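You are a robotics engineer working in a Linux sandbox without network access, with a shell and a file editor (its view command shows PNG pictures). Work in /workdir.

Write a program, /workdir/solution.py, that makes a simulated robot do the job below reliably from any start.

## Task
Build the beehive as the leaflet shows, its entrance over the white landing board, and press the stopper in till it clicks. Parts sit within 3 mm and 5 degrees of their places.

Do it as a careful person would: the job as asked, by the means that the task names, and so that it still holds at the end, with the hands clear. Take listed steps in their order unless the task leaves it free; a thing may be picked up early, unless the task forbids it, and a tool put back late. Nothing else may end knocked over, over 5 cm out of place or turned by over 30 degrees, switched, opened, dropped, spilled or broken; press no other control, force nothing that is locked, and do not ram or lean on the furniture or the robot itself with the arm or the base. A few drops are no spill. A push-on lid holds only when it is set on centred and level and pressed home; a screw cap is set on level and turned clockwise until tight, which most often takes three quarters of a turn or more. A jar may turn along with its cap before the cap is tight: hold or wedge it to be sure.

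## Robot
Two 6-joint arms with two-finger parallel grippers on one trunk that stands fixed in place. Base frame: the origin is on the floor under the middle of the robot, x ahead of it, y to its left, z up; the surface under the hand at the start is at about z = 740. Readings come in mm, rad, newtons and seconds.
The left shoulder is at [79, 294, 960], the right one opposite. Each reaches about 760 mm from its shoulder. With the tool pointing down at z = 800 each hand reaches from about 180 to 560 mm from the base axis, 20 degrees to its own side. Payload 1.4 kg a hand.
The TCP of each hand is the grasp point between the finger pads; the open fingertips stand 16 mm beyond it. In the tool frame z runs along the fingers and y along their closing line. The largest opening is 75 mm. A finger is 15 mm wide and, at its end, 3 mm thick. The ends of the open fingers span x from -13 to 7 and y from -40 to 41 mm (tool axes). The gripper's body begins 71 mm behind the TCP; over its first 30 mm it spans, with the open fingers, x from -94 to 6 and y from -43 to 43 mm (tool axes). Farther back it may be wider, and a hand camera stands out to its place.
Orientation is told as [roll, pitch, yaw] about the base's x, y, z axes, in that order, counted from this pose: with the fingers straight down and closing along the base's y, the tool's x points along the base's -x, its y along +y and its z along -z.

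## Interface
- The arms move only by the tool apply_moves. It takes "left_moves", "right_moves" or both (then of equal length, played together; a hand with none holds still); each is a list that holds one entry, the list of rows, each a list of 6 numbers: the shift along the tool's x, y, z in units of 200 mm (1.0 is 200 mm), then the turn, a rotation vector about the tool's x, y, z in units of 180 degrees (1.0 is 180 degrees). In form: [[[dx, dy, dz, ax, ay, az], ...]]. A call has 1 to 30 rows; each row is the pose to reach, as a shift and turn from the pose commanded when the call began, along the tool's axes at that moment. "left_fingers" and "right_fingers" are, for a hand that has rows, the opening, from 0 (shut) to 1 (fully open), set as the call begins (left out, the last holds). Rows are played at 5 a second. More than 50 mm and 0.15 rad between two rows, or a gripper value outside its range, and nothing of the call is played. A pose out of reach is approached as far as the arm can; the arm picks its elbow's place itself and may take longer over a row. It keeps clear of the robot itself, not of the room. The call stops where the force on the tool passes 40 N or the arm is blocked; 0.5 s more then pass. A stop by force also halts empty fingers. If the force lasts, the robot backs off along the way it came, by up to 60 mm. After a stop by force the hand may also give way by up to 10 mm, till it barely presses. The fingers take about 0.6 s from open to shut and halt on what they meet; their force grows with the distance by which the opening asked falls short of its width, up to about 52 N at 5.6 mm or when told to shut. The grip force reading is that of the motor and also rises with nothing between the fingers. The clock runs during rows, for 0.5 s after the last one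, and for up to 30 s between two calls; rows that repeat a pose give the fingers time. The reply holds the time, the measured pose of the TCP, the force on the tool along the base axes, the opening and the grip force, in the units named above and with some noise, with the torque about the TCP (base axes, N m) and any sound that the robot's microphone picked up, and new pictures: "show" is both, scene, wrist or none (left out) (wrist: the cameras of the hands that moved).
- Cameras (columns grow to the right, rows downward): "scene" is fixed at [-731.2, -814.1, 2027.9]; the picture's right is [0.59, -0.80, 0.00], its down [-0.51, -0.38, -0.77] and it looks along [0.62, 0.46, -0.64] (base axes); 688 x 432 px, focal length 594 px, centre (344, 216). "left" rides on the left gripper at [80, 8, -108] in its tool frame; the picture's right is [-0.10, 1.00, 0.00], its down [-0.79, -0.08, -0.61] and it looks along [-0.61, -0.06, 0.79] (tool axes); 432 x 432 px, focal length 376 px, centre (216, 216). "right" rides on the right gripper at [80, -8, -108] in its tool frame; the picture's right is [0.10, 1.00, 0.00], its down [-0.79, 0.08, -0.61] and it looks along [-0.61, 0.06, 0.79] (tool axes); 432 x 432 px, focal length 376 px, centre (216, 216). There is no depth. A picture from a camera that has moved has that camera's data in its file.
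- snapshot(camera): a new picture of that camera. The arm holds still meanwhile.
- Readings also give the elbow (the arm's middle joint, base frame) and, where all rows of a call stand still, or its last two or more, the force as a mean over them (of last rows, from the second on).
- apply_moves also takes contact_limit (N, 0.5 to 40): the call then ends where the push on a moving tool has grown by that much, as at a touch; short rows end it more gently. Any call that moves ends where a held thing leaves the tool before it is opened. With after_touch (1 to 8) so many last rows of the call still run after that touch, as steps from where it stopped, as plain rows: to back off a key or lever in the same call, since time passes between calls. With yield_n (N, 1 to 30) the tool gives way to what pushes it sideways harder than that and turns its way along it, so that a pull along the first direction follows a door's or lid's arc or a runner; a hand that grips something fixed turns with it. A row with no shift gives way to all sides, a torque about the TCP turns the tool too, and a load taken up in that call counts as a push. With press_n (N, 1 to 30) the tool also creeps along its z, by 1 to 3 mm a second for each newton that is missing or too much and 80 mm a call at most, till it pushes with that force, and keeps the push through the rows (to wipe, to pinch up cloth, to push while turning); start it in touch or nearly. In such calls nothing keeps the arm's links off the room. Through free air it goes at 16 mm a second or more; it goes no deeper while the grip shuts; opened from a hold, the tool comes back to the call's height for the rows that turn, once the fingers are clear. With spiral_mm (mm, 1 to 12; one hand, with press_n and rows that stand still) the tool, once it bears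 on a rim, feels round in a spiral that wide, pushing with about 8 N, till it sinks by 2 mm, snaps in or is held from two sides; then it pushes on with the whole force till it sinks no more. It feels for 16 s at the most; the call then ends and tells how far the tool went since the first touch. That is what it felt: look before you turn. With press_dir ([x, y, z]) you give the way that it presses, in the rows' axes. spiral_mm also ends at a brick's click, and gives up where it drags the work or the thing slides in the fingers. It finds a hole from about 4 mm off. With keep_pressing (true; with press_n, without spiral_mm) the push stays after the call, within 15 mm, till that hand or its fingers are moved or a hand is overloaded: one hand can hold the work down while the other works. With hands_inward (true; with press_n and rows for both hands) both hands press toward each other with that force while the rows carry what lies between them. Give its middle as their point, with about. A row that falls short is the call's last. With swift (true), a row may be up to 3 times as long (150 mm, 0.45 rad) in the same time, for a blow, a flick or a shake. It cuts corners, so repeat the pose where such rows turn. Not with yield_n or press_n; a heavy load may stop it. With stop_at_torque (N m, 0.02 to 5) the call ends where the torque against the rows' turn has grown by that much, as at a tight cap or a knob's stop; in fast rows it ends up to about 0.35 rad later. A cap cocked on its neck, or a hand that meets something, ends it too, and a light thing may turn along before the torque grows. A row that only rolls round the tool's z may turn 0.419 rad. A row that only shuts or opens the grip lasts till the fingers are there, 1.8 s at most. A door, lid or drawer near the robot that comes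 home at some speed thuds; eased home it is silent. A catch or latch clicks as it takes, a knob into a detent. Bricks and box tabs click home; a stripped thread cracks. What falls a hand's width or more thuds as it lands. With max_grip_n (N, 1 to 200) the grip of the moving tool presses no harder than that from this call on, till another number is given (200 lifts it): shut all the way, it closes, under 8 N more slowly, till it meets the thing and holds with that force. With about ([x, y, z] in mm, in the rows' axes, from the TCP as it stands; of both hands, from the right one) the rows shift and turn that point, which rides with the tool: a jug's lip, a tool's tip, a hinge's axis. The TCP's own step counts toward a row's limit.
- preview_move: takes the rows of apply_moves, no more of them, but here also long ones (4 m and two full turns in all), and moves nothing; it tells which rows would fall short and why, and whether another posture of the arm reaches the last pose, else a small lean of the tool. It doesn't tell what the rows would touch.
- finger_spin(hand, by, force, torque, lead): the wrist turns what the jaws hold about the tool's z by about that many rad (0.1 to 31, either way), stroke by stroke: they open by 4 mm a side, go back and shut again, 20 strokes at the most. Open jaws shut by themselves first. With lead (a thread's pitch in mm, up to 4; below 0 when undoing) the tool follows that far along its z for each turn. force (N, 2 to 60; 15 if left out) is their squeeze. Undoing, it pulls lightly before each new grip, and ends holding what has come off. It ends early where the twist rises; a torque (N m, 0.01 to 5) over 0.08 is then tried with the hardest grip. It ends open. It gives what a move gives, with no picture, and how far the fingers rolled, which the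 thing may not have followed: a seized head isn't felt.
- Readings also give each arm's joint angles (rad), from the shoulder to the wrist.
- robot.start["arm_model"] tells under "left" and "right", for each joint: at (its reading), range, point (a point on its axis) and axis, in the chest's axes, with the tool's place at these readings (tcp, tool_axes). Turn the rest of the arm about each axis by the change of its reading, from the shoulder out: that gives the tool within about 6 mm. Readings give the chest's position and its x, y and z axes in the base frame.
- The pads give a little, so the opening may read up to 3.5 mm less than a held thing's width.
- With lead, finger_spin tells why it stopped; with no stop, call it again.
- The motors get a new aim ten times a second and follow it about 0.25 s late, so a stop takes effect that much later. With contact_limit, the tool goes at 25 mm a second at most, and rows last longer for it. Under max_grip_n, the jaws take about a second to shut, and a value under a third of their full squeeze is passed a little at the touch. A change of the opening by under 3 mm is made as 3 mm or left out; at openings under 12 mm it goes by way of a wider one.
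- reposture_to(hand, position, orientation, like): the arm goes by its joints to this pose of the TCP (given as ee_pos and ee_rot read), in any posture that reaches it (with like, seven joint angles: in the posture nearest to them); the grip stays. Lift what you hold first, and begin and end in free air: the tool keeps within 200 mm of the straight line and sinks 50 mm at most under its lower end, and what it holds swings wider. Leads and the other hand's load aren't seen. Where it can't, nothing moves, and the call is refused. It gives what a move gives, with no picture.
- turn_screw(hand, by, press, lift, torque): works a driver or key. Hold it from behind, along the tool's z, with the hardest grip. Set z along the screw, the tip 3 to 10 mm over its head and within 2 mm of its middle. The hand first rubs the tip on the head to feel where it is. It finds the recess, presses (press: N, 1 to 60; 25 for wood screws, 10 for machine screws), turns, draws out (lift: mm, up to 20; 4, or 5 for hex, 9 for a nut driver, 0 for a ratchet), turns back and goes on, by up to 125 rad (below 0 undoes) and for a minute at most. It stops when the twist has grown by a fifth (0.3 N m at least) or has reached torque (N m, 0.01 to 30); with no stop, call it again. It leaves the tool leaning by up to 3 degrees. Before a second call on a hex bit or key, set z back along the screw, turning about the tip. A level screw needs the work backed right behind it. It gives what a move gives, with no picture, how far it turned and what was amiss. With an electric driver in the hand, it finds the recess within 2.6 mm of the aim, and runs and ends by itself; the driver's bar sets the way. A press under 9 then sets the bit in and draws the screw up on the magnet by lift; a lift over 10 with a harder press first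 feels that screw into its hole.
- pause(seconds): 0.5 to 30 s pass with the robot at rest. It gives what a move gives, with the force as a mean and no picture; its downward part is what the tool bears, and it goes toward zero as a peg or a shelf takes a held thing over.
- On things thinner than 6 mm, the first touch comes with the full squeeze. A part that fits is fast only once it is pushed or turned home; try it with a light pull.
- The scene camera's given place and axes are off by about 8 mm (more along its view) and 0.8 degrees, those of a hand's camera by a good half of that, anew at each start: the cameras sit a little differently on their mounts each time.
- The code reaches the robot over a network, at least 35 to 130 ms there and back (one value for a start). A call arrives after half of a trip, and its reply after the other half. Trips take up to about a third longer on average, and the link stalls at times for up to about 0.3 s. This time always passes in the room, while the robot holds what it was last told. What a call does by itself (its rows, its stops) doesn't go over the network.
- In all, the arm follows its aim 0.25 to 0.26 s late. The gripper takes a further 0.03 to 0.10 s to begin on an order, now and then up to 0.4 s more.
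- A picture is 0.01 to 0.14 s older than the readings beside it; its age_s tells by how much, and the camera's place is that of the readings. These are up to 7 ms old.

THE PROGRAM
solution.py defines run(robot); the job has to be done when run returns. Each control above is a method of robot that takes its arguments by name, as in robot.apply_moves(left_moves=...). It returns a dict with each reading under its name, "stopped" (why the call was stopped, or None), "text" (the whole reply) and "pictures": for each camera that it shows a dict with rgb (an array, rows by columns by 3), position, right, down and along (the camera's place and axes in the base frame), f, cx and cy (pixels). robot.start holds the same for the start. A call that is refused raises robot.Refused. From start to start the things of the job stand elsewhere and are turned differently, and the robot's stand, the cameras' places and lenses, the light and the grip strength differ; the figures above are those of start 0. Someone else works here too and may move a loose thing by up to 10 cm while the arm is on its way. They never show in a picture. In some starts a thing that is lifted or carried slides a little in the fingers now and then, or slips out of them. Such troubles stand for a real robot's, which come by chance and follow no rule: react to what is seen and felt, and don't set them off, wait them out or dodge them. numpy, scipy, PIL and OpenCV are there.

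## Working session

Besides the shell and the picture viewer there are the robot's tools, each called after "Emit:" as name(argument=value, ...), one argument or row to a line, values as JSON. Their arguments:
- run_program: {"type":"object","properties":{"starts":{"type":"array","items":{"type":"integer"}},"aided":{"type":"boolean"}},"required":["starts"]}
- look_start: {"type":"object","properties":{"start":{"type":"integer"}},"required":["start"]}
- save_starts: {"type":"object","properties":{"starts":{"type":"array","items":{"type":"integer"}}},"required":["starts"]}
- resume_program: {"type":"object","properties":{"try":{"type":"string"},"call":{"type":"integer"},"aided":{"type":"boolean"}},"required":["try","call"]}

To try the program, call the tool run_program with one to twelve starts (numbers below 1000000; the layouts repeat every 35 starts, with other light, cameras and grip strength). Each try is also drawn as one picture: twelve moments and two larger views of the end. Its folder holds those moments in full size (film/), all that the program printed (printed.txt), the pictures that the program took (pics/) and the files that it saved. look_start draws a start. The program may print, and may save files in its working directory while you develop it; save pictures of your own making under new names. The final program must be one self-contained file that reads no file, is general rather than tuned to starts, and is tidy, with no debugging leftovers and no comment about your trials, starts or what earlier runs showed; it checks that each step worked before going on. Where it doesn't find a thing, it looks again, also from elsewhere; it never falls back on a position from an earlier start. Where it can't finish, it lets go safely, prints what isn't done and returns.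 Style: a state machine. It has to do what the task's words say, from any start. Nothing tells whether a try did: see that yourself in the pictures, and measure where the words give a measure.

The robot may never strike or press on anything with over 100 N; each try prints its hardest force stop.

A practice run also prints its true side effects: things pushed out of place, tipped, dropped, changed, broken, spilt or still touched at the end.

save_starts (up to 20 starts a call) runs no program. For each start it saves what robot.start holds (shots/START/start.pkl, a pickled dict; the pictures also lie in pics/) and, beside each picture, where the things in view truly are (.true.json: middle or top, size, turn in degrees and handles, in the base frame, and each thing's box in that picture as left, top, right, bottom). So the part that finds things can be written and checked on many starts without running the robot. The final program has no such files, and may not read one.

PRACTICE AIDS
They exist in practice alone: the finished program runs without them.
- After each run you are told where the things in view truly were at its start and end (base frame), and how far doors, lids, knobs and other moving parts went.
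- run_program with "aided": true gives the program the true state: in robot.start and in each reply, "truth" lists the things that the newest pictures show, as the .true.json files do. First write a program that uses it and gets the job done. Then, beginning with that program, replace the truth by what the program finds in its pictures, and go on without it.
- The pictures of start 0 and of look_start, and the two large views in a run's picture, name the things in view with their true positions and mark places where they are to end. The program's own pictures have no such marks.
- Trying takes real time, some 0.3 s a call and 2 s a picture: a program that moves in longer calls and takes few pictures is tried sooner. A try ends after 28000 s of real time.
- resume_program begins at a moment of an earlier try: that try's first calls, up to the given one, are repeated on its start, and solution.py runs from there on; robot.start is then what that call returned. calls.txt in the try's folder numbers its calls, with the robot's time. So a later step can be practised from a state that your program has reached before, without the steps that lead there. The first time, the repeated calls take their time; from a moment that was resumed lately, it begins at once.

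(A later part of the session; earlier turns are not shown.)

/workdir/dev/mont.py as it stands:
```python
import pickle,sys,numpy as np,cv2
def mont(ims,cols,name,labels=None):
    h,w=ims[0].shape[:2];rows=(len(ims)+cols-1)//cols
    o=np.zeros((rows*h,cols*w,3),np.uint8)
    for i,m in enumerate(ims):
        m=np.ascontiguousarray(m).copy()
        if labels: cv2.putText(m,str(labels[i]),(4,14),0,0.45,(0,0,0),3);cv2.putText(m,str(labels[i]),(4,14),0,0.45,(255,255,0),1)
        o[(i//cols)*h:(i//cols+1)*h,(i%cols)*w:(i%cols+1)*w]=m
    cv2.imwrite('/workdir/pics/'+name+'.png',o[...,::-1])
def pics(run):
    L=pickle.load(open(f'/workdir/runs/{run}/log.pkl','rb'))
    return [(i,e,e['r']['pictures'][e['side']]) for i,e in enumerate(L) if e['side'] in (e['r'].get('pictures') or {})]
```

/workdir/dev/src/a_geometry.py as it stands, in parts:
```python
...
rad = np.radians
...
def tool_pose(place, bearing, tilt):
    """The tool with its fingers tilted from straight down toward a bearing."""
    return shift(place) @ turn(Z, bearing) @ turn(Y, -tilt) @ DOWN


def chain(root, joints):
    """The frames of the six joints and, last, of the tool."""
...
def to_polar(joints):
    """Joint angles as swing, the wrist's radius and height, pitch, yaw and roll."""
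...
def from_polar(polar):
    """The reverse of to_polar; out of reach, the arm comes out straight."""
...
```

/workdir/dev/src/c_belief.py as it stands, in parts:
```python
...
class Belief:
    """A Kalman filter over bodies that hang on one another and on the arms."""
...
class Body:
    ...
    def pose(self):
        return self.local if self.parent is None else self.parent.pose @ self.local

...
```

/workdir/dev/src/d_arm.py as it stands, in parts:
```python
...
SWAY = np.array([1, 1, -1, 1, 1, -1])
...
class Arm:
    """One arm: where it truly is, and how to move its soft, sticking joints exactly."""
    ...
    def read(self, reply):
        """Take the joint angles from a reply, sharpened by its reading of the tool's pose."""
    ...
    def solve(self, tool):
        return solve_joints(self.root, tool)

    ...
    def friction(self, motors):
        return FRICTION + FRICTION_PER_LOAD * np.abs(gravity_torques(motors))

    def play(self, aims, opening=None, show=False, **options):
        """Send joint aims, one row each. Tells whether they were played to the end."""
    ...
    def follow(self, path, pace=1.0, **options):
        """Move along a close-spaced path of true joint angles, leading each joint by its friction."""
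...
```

Emit:
run_program(
  starts=[0,2,4,7,11,16,21,26],
  aided=true,
)

```text
start 0: the program ran to its end; ended at 38 s after 18 calls; force stops 0; side effects: none; picture: runs/009_start0/film.png
truly, at the start (base frame, mm): hive floor middle [407.0, 179.0, 759.0], turned 98.0 degrees; yellow nest box middle [249.0, 419.0, 770.0], turned -168.0 degrees; entrance spout middle [561.0, -180.0, 753.0], turned -84.0 degrees; brood divider middle [212.0, -82.0, 752.0], turned -152.0 degrees; green brood box middle [468.0, 378.0, 770.0], turned -88.0 degrees; blue honey box middle [492.0, 576.0, 763.0], turned 4.0 degrees; feeder cup middle [523.0, -245.0, 753.0], turned 116.0 degrees; feeder cup middle [372.0, -317.0, 753.0], turned 19.0 degrees; red hive roof middle [406.0, -101.0, 758.0], turned -79.0 degrees; vent stopper middle [251.0, -259.0, 753.0], turned 88.0 degrees; stopper holder middle [370.0, -245.0, 748.0], turned -90.0 degrees; leaflet middle [669.0, 108.0, 873.0], turned -93.0 degrees; mill post middle [355.0, -815.0, 781.0], turned -90.0 degrees; mill post middle [435.0, -815.0, 781.0], turned -90.0 degrees
truly, at the end (base frame, mm): hive floor middle [407.0, 179.0, 759.0], turned 98.0 degrees; yellow nest box middle [249.0, 419.0, 770.0], turned -168.0 degrees; entrance spout middle [561.0, -180.0, 753.0], turned -84.0 degrees; brood divider middle [212.0, -82.0, 752.0], turned -152.0 degrees; green brood box middle [468.0, 378.0, 770.0], turned -88.0 degrees; blue honey box middle [492.0, 576.0, 763.0], turned 4.0 degrees; feeder cup middle [523.0, -245.0, 753.0], turned 116.0 degrees; feeder cup middle [372.0, -317.0, 753.0], turned 19.0 degrees; red hive roof middle [406.0, -101.0, 758.0], turned -79.0 degrees; vent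 stopper middle [251.0, -259.0, 753.0], turned 88.0 degrees; stopper holder middle [370.0, -245.0, 748.0], turned -90.0 degrees; sealed honey jar middle [710.0, -420.0, 785.0], turned -75.0 degrees; sealed honey jar middle [725.0, -330.0, 785.0], turned -90.0 degrees
  settle [-2.35  8.57 -4.54  5.15 -1.28  0.34] [ 1.15 -6.06  2.27 -0.88 -0.64 -0.49] [-0.26 -1.01 -1.67]
  settle [-1.11  1.33  0.87 -0.6   0.96  0.95] [ 2.04 -7.12  1.57 -0.4  -1.41 -1.26] [-0.04 -0.27 -0.65]
  settle [ 1.96 -5.43  6.46 -2.77 -1.78 -2.18] [ 0.48 -2.78 -3.59  1.82  0.01  0.49] [-0.69  0.78  0.15]
real 38 cpu 0 sim 37.6 calls 19 pics 17 began 18:34:05

start 2: the program ran to its end; ended at 35 s after 18 calls; force stops 0; side effects: none; picture: runs/009_start2/film.png
truly, at the start (base frame, mm): hive floor middle [339.0, 110.0, 759.0], turned -17.0 degrees; yellow nest box middle [300.0, 320.0, 770.0], turned -93.0 degrees; entrance spout middle [360.0, -183.0, 753.0], turned -169.0 degrees; brood divider middle [716.0, -188.0, 752.0], turned 3.0 degrees; green brood box middle [524.0, 357.0, 770.0], turned 99.0 degrees; blue honey box middle [586.0, 593.0, 763.0], turned 29.0 degrees; feeder cup middle [358.0, -314.0, 753.0], turned -19.0 degrees; feeder cup middle [490.0, -180.0, 753.0], turned 9.0 degrees; red hive roof middle [559.0, -8.0, 758.0], turned -77.0 degrees; vent stopper middle [337.0, -85.0, 753.0], turned 0.0 degrees; stopper holder middle [470.0, -295.0, 748.0], turned -90.0 degrees
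truly, at the end (base frame, mm): hive floor middle [339.0, 110.0, 759.0], turned -17.0 degrees; yellow nest box middle [300.0, 320.0, 770.0], turned -93.0 degrees; entrance spout middle [360.0, -183.0, 753.0], turned -169.0 degrees; brood divider middle [716.0, -188.0, 752.0], turned 3.0 degrees; green brood box middle [524.0, 357.0, 770.0], turned 99.0 degrees; blue honey box middle [586.0, 593.0, 763.0], turned 29.0 degrees; feeder cup middle [358.0, -314.0, 753.0], turned -19.0 degrees; feeder cup middle [490.0, -180.0, 753.0], turned 9.0 degrees; red hive roof middle [559.0, -8.0, 758.0], turned -77.0 degrees; vent stopper middle [337.0, -85.0, 753.0], turned 0.0 degrees; stopper holder middle [470.0, -295.0, 748.0], turned -90.0 degrees
  settle [-0.29 -1.7  -1.61  0.51 -1.51  5.89] [-4.04  1.97 -2.74  3.39  2.56 -0.27] [-0.08 -0.61  0.96]
  settle [ 0.12  3.6  -4.05  5.48  0.29 -1.04] [-4.13 -0.91  0.49 -1.    2.32  0.56] [-0.28  0.25 -0.18]
  settle [ 0.38  2.6   1.85 -1.21 -0.95 -2.76] [-4.43 -3.   -0.99 -0.03  3.08  2.77] [ 0.08  0.06 -1.31]
real 37 cpu 0 sim 34.7 calls 19 pics 17 began 18:34:31

start 4: the program ran to its end; ended at 35 s after 18 calls; force stops 0; side effects: none; picture: runs/009_start4/film.png
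truly, at the start (base frame, mm): hive floor middle [336.0, 106.0, 759.0], turned -89.0 degrees; yellow nest box middle [250.0, 312.0, 770.0], turned 8.0 degrees; entrance spout middle [304.0, -436.0, 753.0], turned 103.0 degrees; brood divider middle [253.0, -133.0, 752.0], turned -160.0 degrees; green brood box middle [454.0, 319.0, 770.0], turned 153.0 degrees; blue honey box middle [343.0, 541.0, 763.0], turned 93.0 degrees; feeder cup middle [453.0, -316.0, 753.0], turned 115.0 degrees; feeder cup middle [559.0, -358.0, 753.0], turned -151.0 degrees; red hive roof middle [452.0, -76.0, 758.0], turned -91.0 degrees; vent stopper middle [410.0, -217.0, 753.0], turned -38.0 degrees; stopper holder middle [370.0, -295.0, 748.0], turned -90.0 degrees; leaflet middle [683.0, 148.0, 873.0], turned -96.0 degrees
truly, at the end (base frame, mm): hive floor middle [336.0, 106.0, 759.0], turned -89.0 degrees; yellow nest box middle [250.0, 312.0, 770.0], turned 8.0 degrees; entrance spout middle [304.0, -436.0, 753.0], turned 103.0 degrees; brood divider middle [253.0, -133.0, 752.0], turned -160.0 degrees; green brood box middle [454.0, 319.0, 770.0], turned 153.0 degrees; blue honey box middle [343.0, 541.0, 763.0], turned 93.0 degrees; feeder cup middle [453.0, -316.0, 753.0], turned 115.0 degrees; feeder cup middle [559.0, -358.0, 753.0], turned -151.0 degrees; red hive roof middle [452.0, -76.0, 758.0], turned -91.0 degrees; vent stopper middle [410.0, -217.0, 753.0], turned -38.0 degrees; stopper holder middle [370.0, -295.0, 748.0], turned -90.0 degrees; sealed honey jar middle [710.0, -470.0, 785.0], turned -75.0 degrees; sealed honey jar middle [725.0, -380.0, 785.0], turned -90.0 degrees
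  settle [ 2.15 -1.74  4.07  0.74 -1.39 -1.13] [-2.12 -0.16 -1.97  0.03  1.08  0.78] [-0.8   0.92 -0.47]
  settle [-1.24 -0.33 -1.26  0.59  1.93  0.94] [-1.13  0.1  -0.96 -0.44 -0.47  0.03] [ 0.03 -0.17  0.42]
  settle [ 0.27  3.79  0.76 -1.09  0.6  -1.19] [-1.35 -2.93 -1.57  0.43 -0.95  0.98] [ 0.4   0.11 -1.42]
real 38 cpu 0 sim 35.2 calls 19 pics 17 began 18:34:05

start 7: the program ran to its end; ended at 36 s after 18 calls; force stops 0; side effects: none; picture: runs/009_start7/film.png
truly, at the start (base frame, mm): hive floor middle [359.0, 60.0, 759.0], turned -80.0 degrees; yellow nest box middle [231.0, 260.0, 770.0], turned -86.0 degrees; entrance spout middle [307.0, -179.0, 753.0], turned -6.0 degrees; brood divider middle [225.0, -306.0, 752.0], turned 164.0 degrees; green brood box middle [442.0, 288.0, 770.0], turned -104.0 degrees; blue honey box middle [443.0, 513.0, 763.0], turned 7.0 degrees; feeder cup middle [326.0, -99.0, 753.0], turned 82.0 degrees; feeder cup middle [521.0, -402.0, 753.0], turned -29.0 degrees; red hive roof middle [474.0, -135.0, 758.0], turned -92.0 degrees; vent stopper middle [321.0, -401.0, 753.0], turned 93.0 degrees; stopper holder middle [370.0, -345.0, 748.0], turned -90.0 degrees; leaflet middle [682.0, 139.0, 873.0], turned -85.0 degrees
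truly, at the end (base frame, mm): hive floor middle [359.0, 60.0, 759.0], turned -80.0 degrees; yellow nest box middle [231.0, 260.0, 770.0], turned -86.0 degrees; entrance spout middle [307.0, -179.0, 753.0], turned -6.0 degrees; brood divider middle [225.0, -306.0, 752.0], turned 164.0 degrees; green brood box middle [442.0, 288.0, 770.0], turned -104.0 degrees; blue honey box middle [443.0, 513.0, 763.0], turned 7.0 degrees; feeder cup middle [326.0, -99.0, 753.0], turned 82.0 degrees; feeder cup middle [521.0, -402.0, 753.0], turned -29.0 degrees; red hive roof middle [474.0, -135.0, 758.0], turned -92.0 degrees; vent stopper middle [321.0, -401.0, 753.0], turned 93.0 degrees; stopper holder middle [370.0, -345.0, 748.0], turned -90.0 degrees; sealed honey jar middle [710.0, -520.0, 785.0], turned -75.0 degrees; sealed honey jar middle [725.0, -430.0, 785.0], turned -90.0 degrees
  settle [ 0.38  3.2   0.54  4.38 -3.52  4.3 ] [-4.01 -7.04  6.7  -5.34  2.34  2.79] [-1.1  -0.25 -1.19]
  settle [-4.96 -1.63  8.54 -2.25  0.23  7.36] [-0.04 -5.74 -0.14 -3.54  2.16 -3.1 ] [-1.79 -1.42 -1.62]
  settle [-1.02 -2.3  -2.61 -0.64  0.51 -3.76] [ 0.77 -3.89  1.95 -3.03  1.75 -0.1 ] [ 0.4  -0.28  1.42]
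real 37 cpu 0 sim 36.4 calls 19 pics 17 began 18:34:05

start 11: the program ran to its end; ended at 35 s after 18 calls; force stops 0; side effects: none; picture: runs/009_start11/film.png
truly, at the start (base frame, mm): hive floor middle [367.0, 124.0, 759.0], turned -84.0 degrees; yellow nest box middle [232.0, 322.0, 770.0], turned 94.0 degrees; entrance spout middle [223.0, -250.0, 753.0], turned 23.0 degrees; brood divider middle [222.0, -80.0, 752.0], turned 87.0 degrees; green brood box middle [452.0, 347.0, 770.0], turned -84.0 degrees; blue honey box middle [265.0, 581.0, 763.0], turned -134.0 degrees; feeder cup middle [557.0, -281.0, 753.0], turned 65.0 degrees; feeder cup middle [300.0, -403.0, 753.0], turned 104.0 degrees; red hive roof middle [452.0, -126.0, 758.0], turned -101.0 degrees; vent stopper middle [635.0, -284.0, 753.0], turned 174.0 degrees; stopper holder middle [370.0, -295.0, 748.0], turned -90.0 degrees; leaflet middle [684.0, 162.0, 873.0], turned -90.0 degrees
truly, at the end (base frame, mm): hive floor middle [367.0, 124.0, 759.0], turned -84.0 degrees; yellow nest box middle [232.0, 322.0, 770.0], turned 94.0 degrees; entrance spout middle [223.0, -250.0, 753.0], turned 23.0 degrees; brood divider middle [222.0, -80.0, 752.0], turned 87.0 degrees; green brood box middle [452.0, 347.0, 770.0], turned -84.0 degrees; blue honey box middle [265.0, 581.0, 763.0], turned -134.0 degrees; feeder cup middle [557.0, -281.0, 753.0], turned 65.0 degrees; feeder cup middle [300.0, -403.0, 753.0], turned 104.0 degrees; red hive roof middle [452.0, -126.0, 758.0], turned -101.0 degrees; vent stopper middle [635.0, -284.0, 753.0], turned 174.0 degrees; stopper holder middle [370.0, -295.0, 748.0], turned -90.0 degrees; sealed honey jar middle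 [710.0, -470.0, 785.0], turned -75.0 degrees; sealed honey jar middle [725.0, -380.0, 785.0], turned -90.0 degrees
  settle [ 1.28 -1.79  0.99  5.98  0.55 -0.68] [-2.76 -0.03 -2.46 -1.07  1.22  2.39] [-1.43  1.17  0.29]
  settle [-0.33  3.02 -1.78  0.57  0.4   4.52] [-2.5  -2.45 -1.04 -1.53  0.9  -1.22] [ 0.32 -0.38 -0.54]
  settle [ 0.37 -0.57  3.75 -2.87 -3.3  -4.83] [-2.8  -2.   -4.04  0.77  3.54  2.64] [-0.19 -0.16 -0.74]
real 37 cpu 0 sim 35.4 calls 19 pics 17 began 18:34:32

start 16: the program ran to its end; ended at 36 s after 18 calls; force stops 0; side effects: none; picture: runs/009_start16/film.png
truly, at the start (base frame, mm): hive floor middle [340.0, 120.0, 759.0], turned -90.0 degrees; yellow nest box middle [242.0, 315.0, 770.0], turned -73.0 degrees; entrance spout middle [293.0, -2.0, 753.0], turned -168.0 degrees; brood divider middle [243.0, -217.0, 752.0], turned -23.0 degrees; green brood box middle [487.0, 345.0, 770.0], turned 15.0 degrees; blue honey box middle [390.0, 578.0, 763.0], turned -24.0 degrees; feeder cup middle [203.0, -88.0, 753.0], turned 12.0 degrees; feeder cup middle [487.0, -237.0, 753.0], turned -138.0 degrees; red hive roof middle [491.0, -73.0, 758.0], turned -94.0 degrees; vent stopper middle [662.0, -171.0, 753.0], turned -3.0 degrees; stopper holder middle [370.0, -295.0, 748.0], turned -90.0 degrees; leaflet middle [698.0, 108.0, 873.0], turned -88.0 degrees
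truly, at the end (base frame, mm): hive floor middle [340.0, 120.0, 759.0], turned -90.0 degrees; yellow nest box middle [242.0, 315.0, 770.0], turned -73.0 degrees; entrance spout middle [293.0, -2.0, 753.0], turned -168.0 degrees; brood divider middle [243.0, -217.0, 752.0], turned -23.0 degrees; green brood box middle [487.0, 345.0, 770.0], turned 15.0 degrees; blue honey box middle [390.0, 578.0, 763.0], turned -24.0 degrees; feeder cup middle [203.0, -88.0, 753.0], turned 12.0 degrees; feeder cup middle [487.0, -237.0, 753.0], turned -138.0 degrees; red hive roof middle [491.0, -73.0, 758.0], turned -94.0 degrees; vent stopper middle [662.0, -171.0, 753.0], turned -3.0 degrees; stopper holder middle [370.0, -295.0, 748.0], turned -90.0 degrees; sealed honey jar middle [710.0, -470.0, 785.0], turned -75.0 degrees; sealed honey jar middle [725.0, -380.0, 785.0], turned -90.0 degrees
  settle [-0.25  3.64 -3.41  4.02  3.81  2.58] [-1.58 -2.27  0.46 -2.09  0.11  0.38] [ 0.1   0.43 -0.35]
  settle [-0.44 -0.3   5.59 -3.4   1.95  0.63] [-1.23 -2.03 -4.01  0.63 -1.45 -0.13] [-0.2   0.24 -1.31]
  settle [-0.91 -1.23  1.03  0.61  2.22  0.29] [-0.51 -1.04 -4.84  0.14 -3.22 -0.36] [-0.37  0.2   0.13]
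real 37 cpu 0 sim 35.9 calls 19 pics 17 began 18:34:34

start 21: the program ran to its end; ended at 36 s after 18 calls; force stops 0; side effects: none; picture: runs/009_start21/film.png
truly, at the start (base frame, mm): hive floor middle [462.0, 112.0, 759.0], turned -91.0 degrees; yellow nest box middle [337.0, 314.0, 770.0], turned 157.0 degrees; entrance spout middle [468.0, -371.0, 753.0], turned 172.0 degrees; brood divider middle [346.0, -140.0, 752.0], turned -9.0 degrees; green brood box middle [540.0, 292.0, 770.0], turned -92.0 degrees; blue honey box middle [514.0, 580.0, 763.0], turned 20.0 degrees; feeder cup middle [249.0, 71.0, 753.0], turned 20.0 degrees; feeder cup middle [788.0, -148.0, 753.0], turned -38.0 degrees; red hive roof middle [545.0, -123.0, 758.0], turned -86.0 degrees; vent stopper middle [417.0, -234.0, 753.0], turned 12.0 degrees; stopper holder middle [470.0, -295.0, 748.0], turned -90.0 degrees
truly, at the end (base frame, mm): hive floor middle [462.0, 112.0, 759.0], turned -91.0 degrees; yellow nest box middle [337.0, 314.0, 770.0], turned 157.0 degrees; entrance spout middle [468.0, -371.0, 753.0], turned 172.0 degrees; brood divider middle [346.0, -140.0, 752.0], turned -9.0 degrees; green brood box middle [540.0, 292.0, 770.0], turned -92.0 degrees; blue honey box middle [514.0, 580.0, 763.0], turned 20.0 degrees; feeder cup middle [249.0, 71.0, 753.0], turned 20.0 degrees; feeder cup middle [788.0, -148.0, 753.0], turned -38.0 degrees; red hive roof middle [545.0, -123.0, 758.0], turned -86.0 degrees; vent stopper middle [417.0, -234.0, 753.0], turned 12.0 degrees; stopper holder middle [470.0, -295.0, 748.0], turned -90.0 degrees
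  settle [-0.51 -0.09  2.5   7.8   0.38  0.35] [ 1.57 -1.72 -4.12  4.18  1.14 -0.12] [-2.27  0.77 -0.65]
  settle [ 3.64  1.38 -4.5   3.83  1.91 -1.44] [-1.35 -2.83 -0.52  1.11 -0.39  1.03] [0.61 1.52 0.66]
  settle [-0.22  1.88 -5.69  3.41 -2.16  4.36] [-1.17 -4.33  4.03 -1.61  1.33 -2.46] [ 0.17 -0.74  0.82]
real 36 cpu 0 sim 35.6 calls 19 pics 17 began 18:34:05

start 26: the program ran to its end; ended at 34 s after 18 calls; force stops 0; side effects: none; picture: runs/009_start26/film.png
truly, at the start (base frame, mm): hive floor middle [385.0, 60.0, 759.0], turned 169.0 degrees; yellow nest box middle [350.0, 310.0, 770.0], turned 128.0 degrees; entrance spout middle [693.0, -192.0, 753.0], turned 60.0 degrees; brood divider middle [495.0, -178.0, 752.0], turned 143.0 degrees; green brood box middle [555.0, 304.0, 770.0], turned -87.0 degrees; blue honey box middle [598.0, 548.0, 763.0], turned -58.0 degrees; feeder cup middle [566.0, -328.0, 753.0], turned -91.0 degrees; feeder cup middle [318.0, -239.0, 753.0], turned -42.0 degrees; red hive roof middle [623.0, -457.0, 758.0], turned 160.0 degrees; vent stopper middle [362.0, -420.0, 753.0], turned 62.0 degrees; stopper holder middle [470.0, -345.0, 748.0], turned -90.0 degrees
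truly, at the end (base frame, mm): hive floor middle [385.0, 60.0, 759.0], turned 169.0 degrees; yellow nest box middle [350.0, 310.0, 770.0], turned 128.0 degrees; entrance spout middle [693.0, -192.0, 753.0], turned 60.0 degrees; brood divider middle [495.0, -178.0, 752.0], turned 143.0 degrees; green brood box middle [555.0, 304.0, 770.0], turned -87.0 degrees; blue honey box middle [598.0, 548.0, 763.0], turned -58.0 degrees; feeder cup middle [566.0, -328.0, 753.0], turned -91.0 degrees; feeder cup middle [318.0, -239.0, 753.0], turned -42.0 degrees; red hive roof middle [623.0, -457.0, 758.0], turned 160.0 degrees; vent stopper middle [362.0, -420.0, 753.0], turned 62.0 degrees; stopper holder middle [470.0, -345.0, 748.0], turned -90.0 degrees
  settle [ 2.92 -1.71  7.64 -3.1  -6.39 -1.04] [-2.17 -5.06  1.42  0.08  1.83  0.05] [-0.79  0.3  -1.35]
  settle [-1.81 -4.1   2.59  3.07 -1.16  0.83] [-0.73 -1.79 -0.65 -2.37  2.75 -0.62] [-1.7  -0.24  0.66]
  settle [ 1.56  3.48 -4.15  2.95  2.93  0.63] [-1.97 -4.57  2.67 -4.73  0.41 -1.12] [ 0.65  0.82 -0.11]
real 37 cpu 0 sim 34.0 calls 19 pics 17 began 18:34:29
```

```bash
cd /workdir; cat > dev/x_fric.py <<'E'
def line(a,b,n=30): return from_polar(np.linspace(to_polar(a),to_polar(b),n))
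def run(robot):
    B=Belief();a=Arm(robot,'left',B)
    q=a.solve(tool_pose([400,140,900],-0.2,rad(15)));a.follow(line(a.joints,q));G=chain(a.root,q)[-1]
    def show(t): print(t,((a.motors-q)*1000).round(1),(a.pose[:3,3]-G[:3,3]).round(1),a.reply['left_ft_force'])
    show('arr');F=a.friction(q)
    for k in range(5): a.read(robot.pause(seconds=2));show('pause')
    for name,prof in(('fade9',[2,-2,1.7,-1.5,1.3,-1.1,.9,-.6,0]),('fade25',[(-1)**i*(2.2-i*0.075) for i in range(24)]+[0]),('slow',list(np.repeat([2,-1.7,1.45,-1.25,1.1,-.95,.8,-.65,.5,-.35,0],2))),('one',[4,4,3,2,1,0,-1])):
        for k in range(6): a.play(q+np.outer(prof,F*SWAY));show(name)
    a.play(q+np.outer([-4,-4,-2,0,0],F))
    for k in range(24): a.play([q+F*0.7+0.001*k]);show('ramp%d'%k)
    for k in range(12): a.play([q+F*0.7+0.023-F*k/4]);show('back%d'%k)
E
cat dev/src/a_geometry.py dev/src/c_belief.py dev/src/d_arm.py dev/x_fric.py dev/harness.py > solution.py
```

```text
(no output)
```

Emit:
run_program(
  starts=[9],
  aided=true,
)

```text
start 9: the program ran to its end; ended at 136 s after 67 calls; force stops 0; side effects: none; picture: runs/010_start9/film.png
truly, at the start (base frame, mm): hive floor middle [432.0, 128.0, 759.0], turned -87.0 degrees; yellow nest box middle [362.0, 342.0, 770.0], turned 94.0 degrees; entrance spout middle [256.0, -285.0, 753.0], turned 157.0 degrees; brood divider middle [331.0, -32.0, 752.0], turned 92.0 degrees; green brood box middle [579.0, 333.0, 770.0], turned -98.0 degrees; blue honey box middle [462.0, 544.0, 763.0], turned -72.0 degrees; feeder cup middle [560.0, -292.0, 753.0], turned -3.0 degrees; feeder cup middle [490.0, -392.0, 753.0], turned 97.0 degrees; red hive roof middle [548.0, -114.0, 758.0], turned -93.0 degrees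; vent stopper middle [410.0, -138.0, 753.0], turned 166.0 degrees; stopper holder middle [470.0, -295.0, 748.0], turned -90.0 degrees
truly, at the end (base frame, mm): hive floor middle [432.0, 128.0, 759.0], turned -87.0 degrees; yellow nest box middle [362.0, 342.0, 770.0], turned 94.0 degrees; entrance spout middle [256.0, -285.0, 753.0], turned 157.0 degrees; brood divider middle [331.0, -32.0, 752.0], turned 92.0 degrees; green brood box middle [579.0, 333.0, 770.0], turned -98.0 degrees; blue honey box middle [462.0, 544.0, 763.0], turned -72.0 degrees; feeder cup middle [560.0, -292.0, 753.0], turned -3.0 degrees; feeder cup middle [490.0, -392.0, 753.0], turned 97.0 degrees; red hive roof middle [548.0, -114.0, 758.0], turned -93.0 degrees; vent stopper middle [410.0, -138.0, 753.0], turned 166.0 degrees; stopper holder middle [470.0, -295.0, 748.0], turned -90.0 degrees; leaflet middle [790.0, 106.0, 873.0], turned -88.0 degrees
back9 [17.8 18.2 14.9 19.  13.6 13.9] [ -5.9  11.8 -10.4] [3.3, -0.8, -1.8]
back10 [15.7  7.2 12.8  6.3 15.2 14.2] [-2.   9.5 -5.9] [-1.6, 1.1, -2.3]
back11 [16.   7.6 10.8  8.  14.2 14. ] [-1.9  9.4 -5.6] [-1.0, 1.2, -2.4]
real 95 cpu 0 sim 136.4 calls 68 pics 3 began 18:36:01
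```

```bash
cd /workdir; cat runs/010_start9/out.txt | tr -s ' '
```

```text
arr [-5.1 -0. 6.1 -1.4 1.7 3. ] [-2.1 -0.9 -1.6] [-5.1, 2.5, -0.7]
pause [-5.3 -0.1 5.6 -1.3 1.6 3.1] [-2. -1.1 -1.4] [-4.1, 2.1, -0.3]
pause [-5.5 0. 5.1 -1.5 1.6 3.2] [-1.9 -1.2 -1.3] [-4.5, 2.8, -0.4]
pause [-5.5 0.6 3.9 -1. 1.6 3.2] [-1.7 -1.3 -1.2] [-3.1, 1.8, -0.5]
pause [-5.4 -0.1 4. -1.2 1.9 3.1] [-1.6 -1.3 -1. ] [-4.0, 1.8, -1.2]
pause [-5.5 -0.1 4.1 -1.9 1.8 3.1] [-1.5 -1.4 -1. ] [-3.9, 2.4, 0.5]
fade9 [-1.6 1.7 3.6 2.3 1.2 -3.1] [-1.8 0.5 -1.6] [1.9, -0.1, -0.1]
fade9 [-1. 1.8 4.1 1.1 -0.2 -2.4] [-1.6 0.4 -1.7] [1.7, -0.8, 0.3]
fade9 [-2.1 1.9 1.5 5. 1.1 1.6] [-1.9 0.2 -1.2] [0.2, -0.7, 0.3]
fade9 [-0.4 1.1 1. -0.9 -3.9 1.5] [-0.5 -0.7 -0.6] [-0.5, 0.2, -0.5]
fade9 [-0.7 3. -1.3 2.4 0. 3.2] [-0.5 -0.2 -0.8] [1.1, -0.2, -0.3]
fade9 [-0.1 0.1 4.1 0.5 -2.6 1.5] [-1.5 0.1 -1.1] [-0.7, 0.7, -0.3]
fade25 [-1.8 2.3 2.9 -0.7 1.5 1.3] [-1. -0.1 -1.6] [-2.9, 1.2, -0.8]
fade25 [-3.2 1.2 4. 0.7 -0.2 -2.3] [-1.8 -0.4 -1.5] [-2.9, 2.1, -0.8]
fade25 [-1.2 1.7 2.6 1.3 2.1 -1.4] [-1.1 0.5 -1.3] [0.3, -0.3, 0.4]
fade25 [ 1.6 1.2 2.5 -0.2 -1.9 -0.3] [-0.6 0.6 -1.1] [-0.7, 0.3, -0.6]
fade25 [ 0.2 2.1 3.6 -1.5 1.5 1.4] [-0.7 0.6 -1.7] [-1.5, 1.0, -0.8]
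fade25 [-1.6 3.1 1.2 -1. -2.1 3.1] [-0.7 -0.8 -1.4] [0.9, -1.2, 0.7]
slow [ 0.2 2.2 2.4 -0.8 -0.2 3.3] [-0.6 0.2 -1.4] [0.9, -1.2, -3.3]
slow [-1.3 3.2 -3. 4.3 -0.1 3.1] [-0.5 -0.5 -0.4] [-2.2, 0.7, -0.7]
slow [-1.4 1.2 3.3 1.2 -2.2 -1.7] [-1.6 -0.2 -1.3] [0.5, -1.1, 0.2]
slow [ 1.1 -1.6 6. 0.1 0.1 -4.1] [-1.4 1.3 -1. ] [3.4, -1.2, 1.3]
slow [-1.7 3.1 2.8 1.2 -1. -0.1] [-1.5 -0.1 -1.9] [-0.2, -0.8, -0.3]
slow [ 0.8 2.7 1. -0.9 -0.6 -1. ] [-0.1 0.3 -1.2] [-1.2, 0.6, -1.1]
one [-1.6 8.4 -6.2 4.3 1.7 4.3] [ 0.1 -0.6 -1.5] [4.5, -0.8, 0.7]
one [-0.5 7.4 -4.5 6. -1.8 -2. ] [-0.7 -0.1 -1.6] [2.7, -1.6, 0.3]
one [ 0.5 3.3 1.3 0.5 -3.4 -4.6] [-0.8 0.1 -1.5] [2.3, 0.5, 0.0]
one [-1.5 6.5 -1.2 3. -4. 1.3] [-1.2 -0.8 -2. ] [7.8, -2.9, 1.0]
one [-1.3 3.8 -0.6 4.2 -2. 0.2] [-1.3 -0.3 -1.3] [8.2, -3.6, 1.3]
one [-3.6 2.4 4.2 -0.5 4.6 -2.1] [-1.4 0.1 -2. ] [2.3, -0.9, -1.3]
ramp0 [-1.1 -1.9 0.3 -1.9 -0.6 0.3] [ 0.2 -0.7 0.6] [1.0, -1.0, 2.3]
ramp1 [ 0.2 0.2 10. -0.6 0.3 -2.4] [-2.6 1.5 -2.7] [-5.7, 1.9, -0.7]
ramp2 [ 0. -0.4 10.8 -1. 1.7 5.1] [-2.7 1.3 -2.6] [2.6, -0.9, 1.3]
ramp3 [ 1.6 -0.3 11.2 -1.1 1.5 3.9] [-2.5 1.9 -2.8] [1.1, -0.7, 1.4]
ramp4 [ 3.5 1.3 11.1 2.9 2.3 3.5] [-3.1 3.2 -3.4] [1.6, -0.7, 1.1]
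ramp5 [ 4.1 1.6 11.4 2.8 2.5 4.2] [-3.1 3.4 -3.6] [0.0, -0.5, 1.4]
ramp6 [ 5.6 2.6 10.7 5.4 2.8 8.5] [-3.3 4. -3.8] [-1.2, 0.8, 1.3]
ramp7 [ 7.2 2.3 12.4 5.6 2.5 8.7] [-3.6 4.7 -4.1] [0.1, 0.3, 1.3]
ramp8 [ 6.8 9.6 11.1 11.5 6.4 8.3] [-4.8 5.8 -6.4] [-2.2, 0.7, -0.2]
ramp9 [ 7. 9.8 11.2 11.4 6.4 8.2] [-4.8 5.9 -6.5] [-1.1, -0.1, 0.9]
ramp10 [ 8.6 9.1 12.1 11.3 8.6 12.5] [-4.6 6.6 -6.5] [1.0, 0.0, 1.3]
ramp11 [ 8.5 9. 14.8 11.4 8.4 12. ] [-5.4 7. -7.2] [1.4, 0.0, 0.5]
ramp12 [10. 10.1 20.5 12.1 9.8 11.9] [-6.9 8.5 -9. ] [-5.3, 1.0, -0.3]
ramp13 [10.5 10.6 20.8 12.1 12. 17.7] [-6.8 8.8 -9.2] [-2.7, 1.8, 1.7]
ramp14 [11.7 10.5 20.5 11.5 11.3 17.6] [-6.5 9. -9.1] [0.0, 0.0, 0.0]
ramp15 [15.4 11.7 23.2 15.4 12.1 16.9] [ -7.6 11.2 -10.2] [0.0, -0.5, 1.3]
ramp16 [15.5 12.1 23.3 15.1 13.1 16.9] [ -7.5 11.4 -10.4] [-1.2, -0.1, 1.3]
ramp17 [15.9 12. 24. 14.1 13.2 17.7] [ -7.4 11.5 -10.5] [-1.1, -0.7, 1.1]
ramp18 [17.2 18.7 23.7 24.2 16.1 17. ] [ -9.6 13.6 -12.8] [-2.3, 0.5, 0.2]
ramp19 [17.4 19.1 23.8 24.2 16.1 16.9] [ -9.6 13.7 -13. ] [-1.3, 0.6, 0.3]
ramp20 [17.8 21.1 23.5 25.2 18.3 23.3] [ -9.7 13.9 -13.6] [-2.1, 0.9, -0.8]
ramp21 [17.7 20.9 23.9 24.8 18.2 23.3] [ -9.8 13.9 -13.6] [-0.2, -0.5, 1.6]
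ramp22 [19.9 21.1 26.6 23.7 18.3 23.2] [-10. 14.9 -14.3] [0.1, -1.2, 1.6]
ramp23 [20.6 21.2 28.9 25. 20.3 25.9] [-10.7 15.8 -14.9] [-2.7, 1.1, -0.2]
back0 [20.6 21. 28.8 25.1 20.3 25.9] [-10.7 15.8 -14.8] [-1.7, 0.7, 0.5]
back1 [21.3 21.1 29. 23.9 18.7 25.5] [-10.5 15.7 -14.9] [-1.2, 0.1, -0.7]
back2 [19.9 21.5 28.9 23.9 18.8 25.2] [-10.7 15.2 -15. ] [-2.1, 1.3, -0.2]
back3 [18.8 21.2 29.2 23.8 18.7 25.7] [-10.9 14.9 -15. ] [-1.1, 0.3, -1.5]
back4 [20.8 21. 29.1 23.8 17. 24.3] [-10.7 15.3 -14.9] [-2.2, 1.2, -2.1]
back5 [17.5 21.4 23.9 24.4 18.2 22.3] [ -9.7 13.9 -13.8] [-2.6, 1.1, -2.6]
back6 [17.9 20.2 25.1 22.1 16.2 17.6] [ -9.5 13.8 -13.6] [0.3, -0.8, -1.4]
back7 [16. 21.1 20.2 21.5 16.9 19. ] [ -8.3 12.5 -12.7] [-1.4, 1.4, -2.2]
back8 [16.6 19.3 20.1 19.9 15.6 15.5] [ -7.7 12.5 -12.1] [-0.9, 0.4, -2.4]
back9 [17.8 18.2 14.9 19. 13.6 13.9] [ -5.9 11.8 -10.4] [3.3, -0.8, -1.8]
back10 [15.7 7.2 12.8 6.3 15.2 14.2] [-2. 9.5 -5.9] [-1.6, 1.1, -2.3]
back11 [16. 7.6 10.8 8. 14.2 14. ] [-1.9 9.4 -5.6] [-1.0, 1.2, -2.4]
real 95 cpu 0 sim 136.4 calls 68 pics 3 began 18:36:01
```

```bash
cd /workdir; cat > dev/logs.py <<'E'
import pickle,glob,numpy as np,cv2
from mont import mont
def load(run): return pickle.load(open(f'/workdir/runs/{run}/log.pkl','rb'))
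def shots(L,scene=False):
    return [(i,s,r,p) for i,(n,k,r) in enumerate(L) if isinstance(r,dict) for s,p in (r.get('pictures') or {}).items() if scene or s!='scene']
if __name__=='__main__':
    import sys
    run=sys.argv[1];S=shots(load(run));a,b=(int(x) for x in sys.argv[2:4]) if len(sys.argv)>3 else (0,9999)
    S=[s for s in S if a<=s[0]<=b];z=int(sys.argv[4]) if len(sys.argv)>4 else 288
    S=S[:(2000//z)*4]
    mont([cv2.resize(p['rgb'],(z,z),interpolation=cv2.INTER_AREA) for i,s,r,p in S],min(len(S),int(sys.argv[5]) if len(sys.argv)>5 else 1800//z),'m',[f'{i}{s[0]}' for i,s,r,p in S])
E
python3 dev/logs.py 009_start16 1 15 324 5
```

```text
(no output)
```

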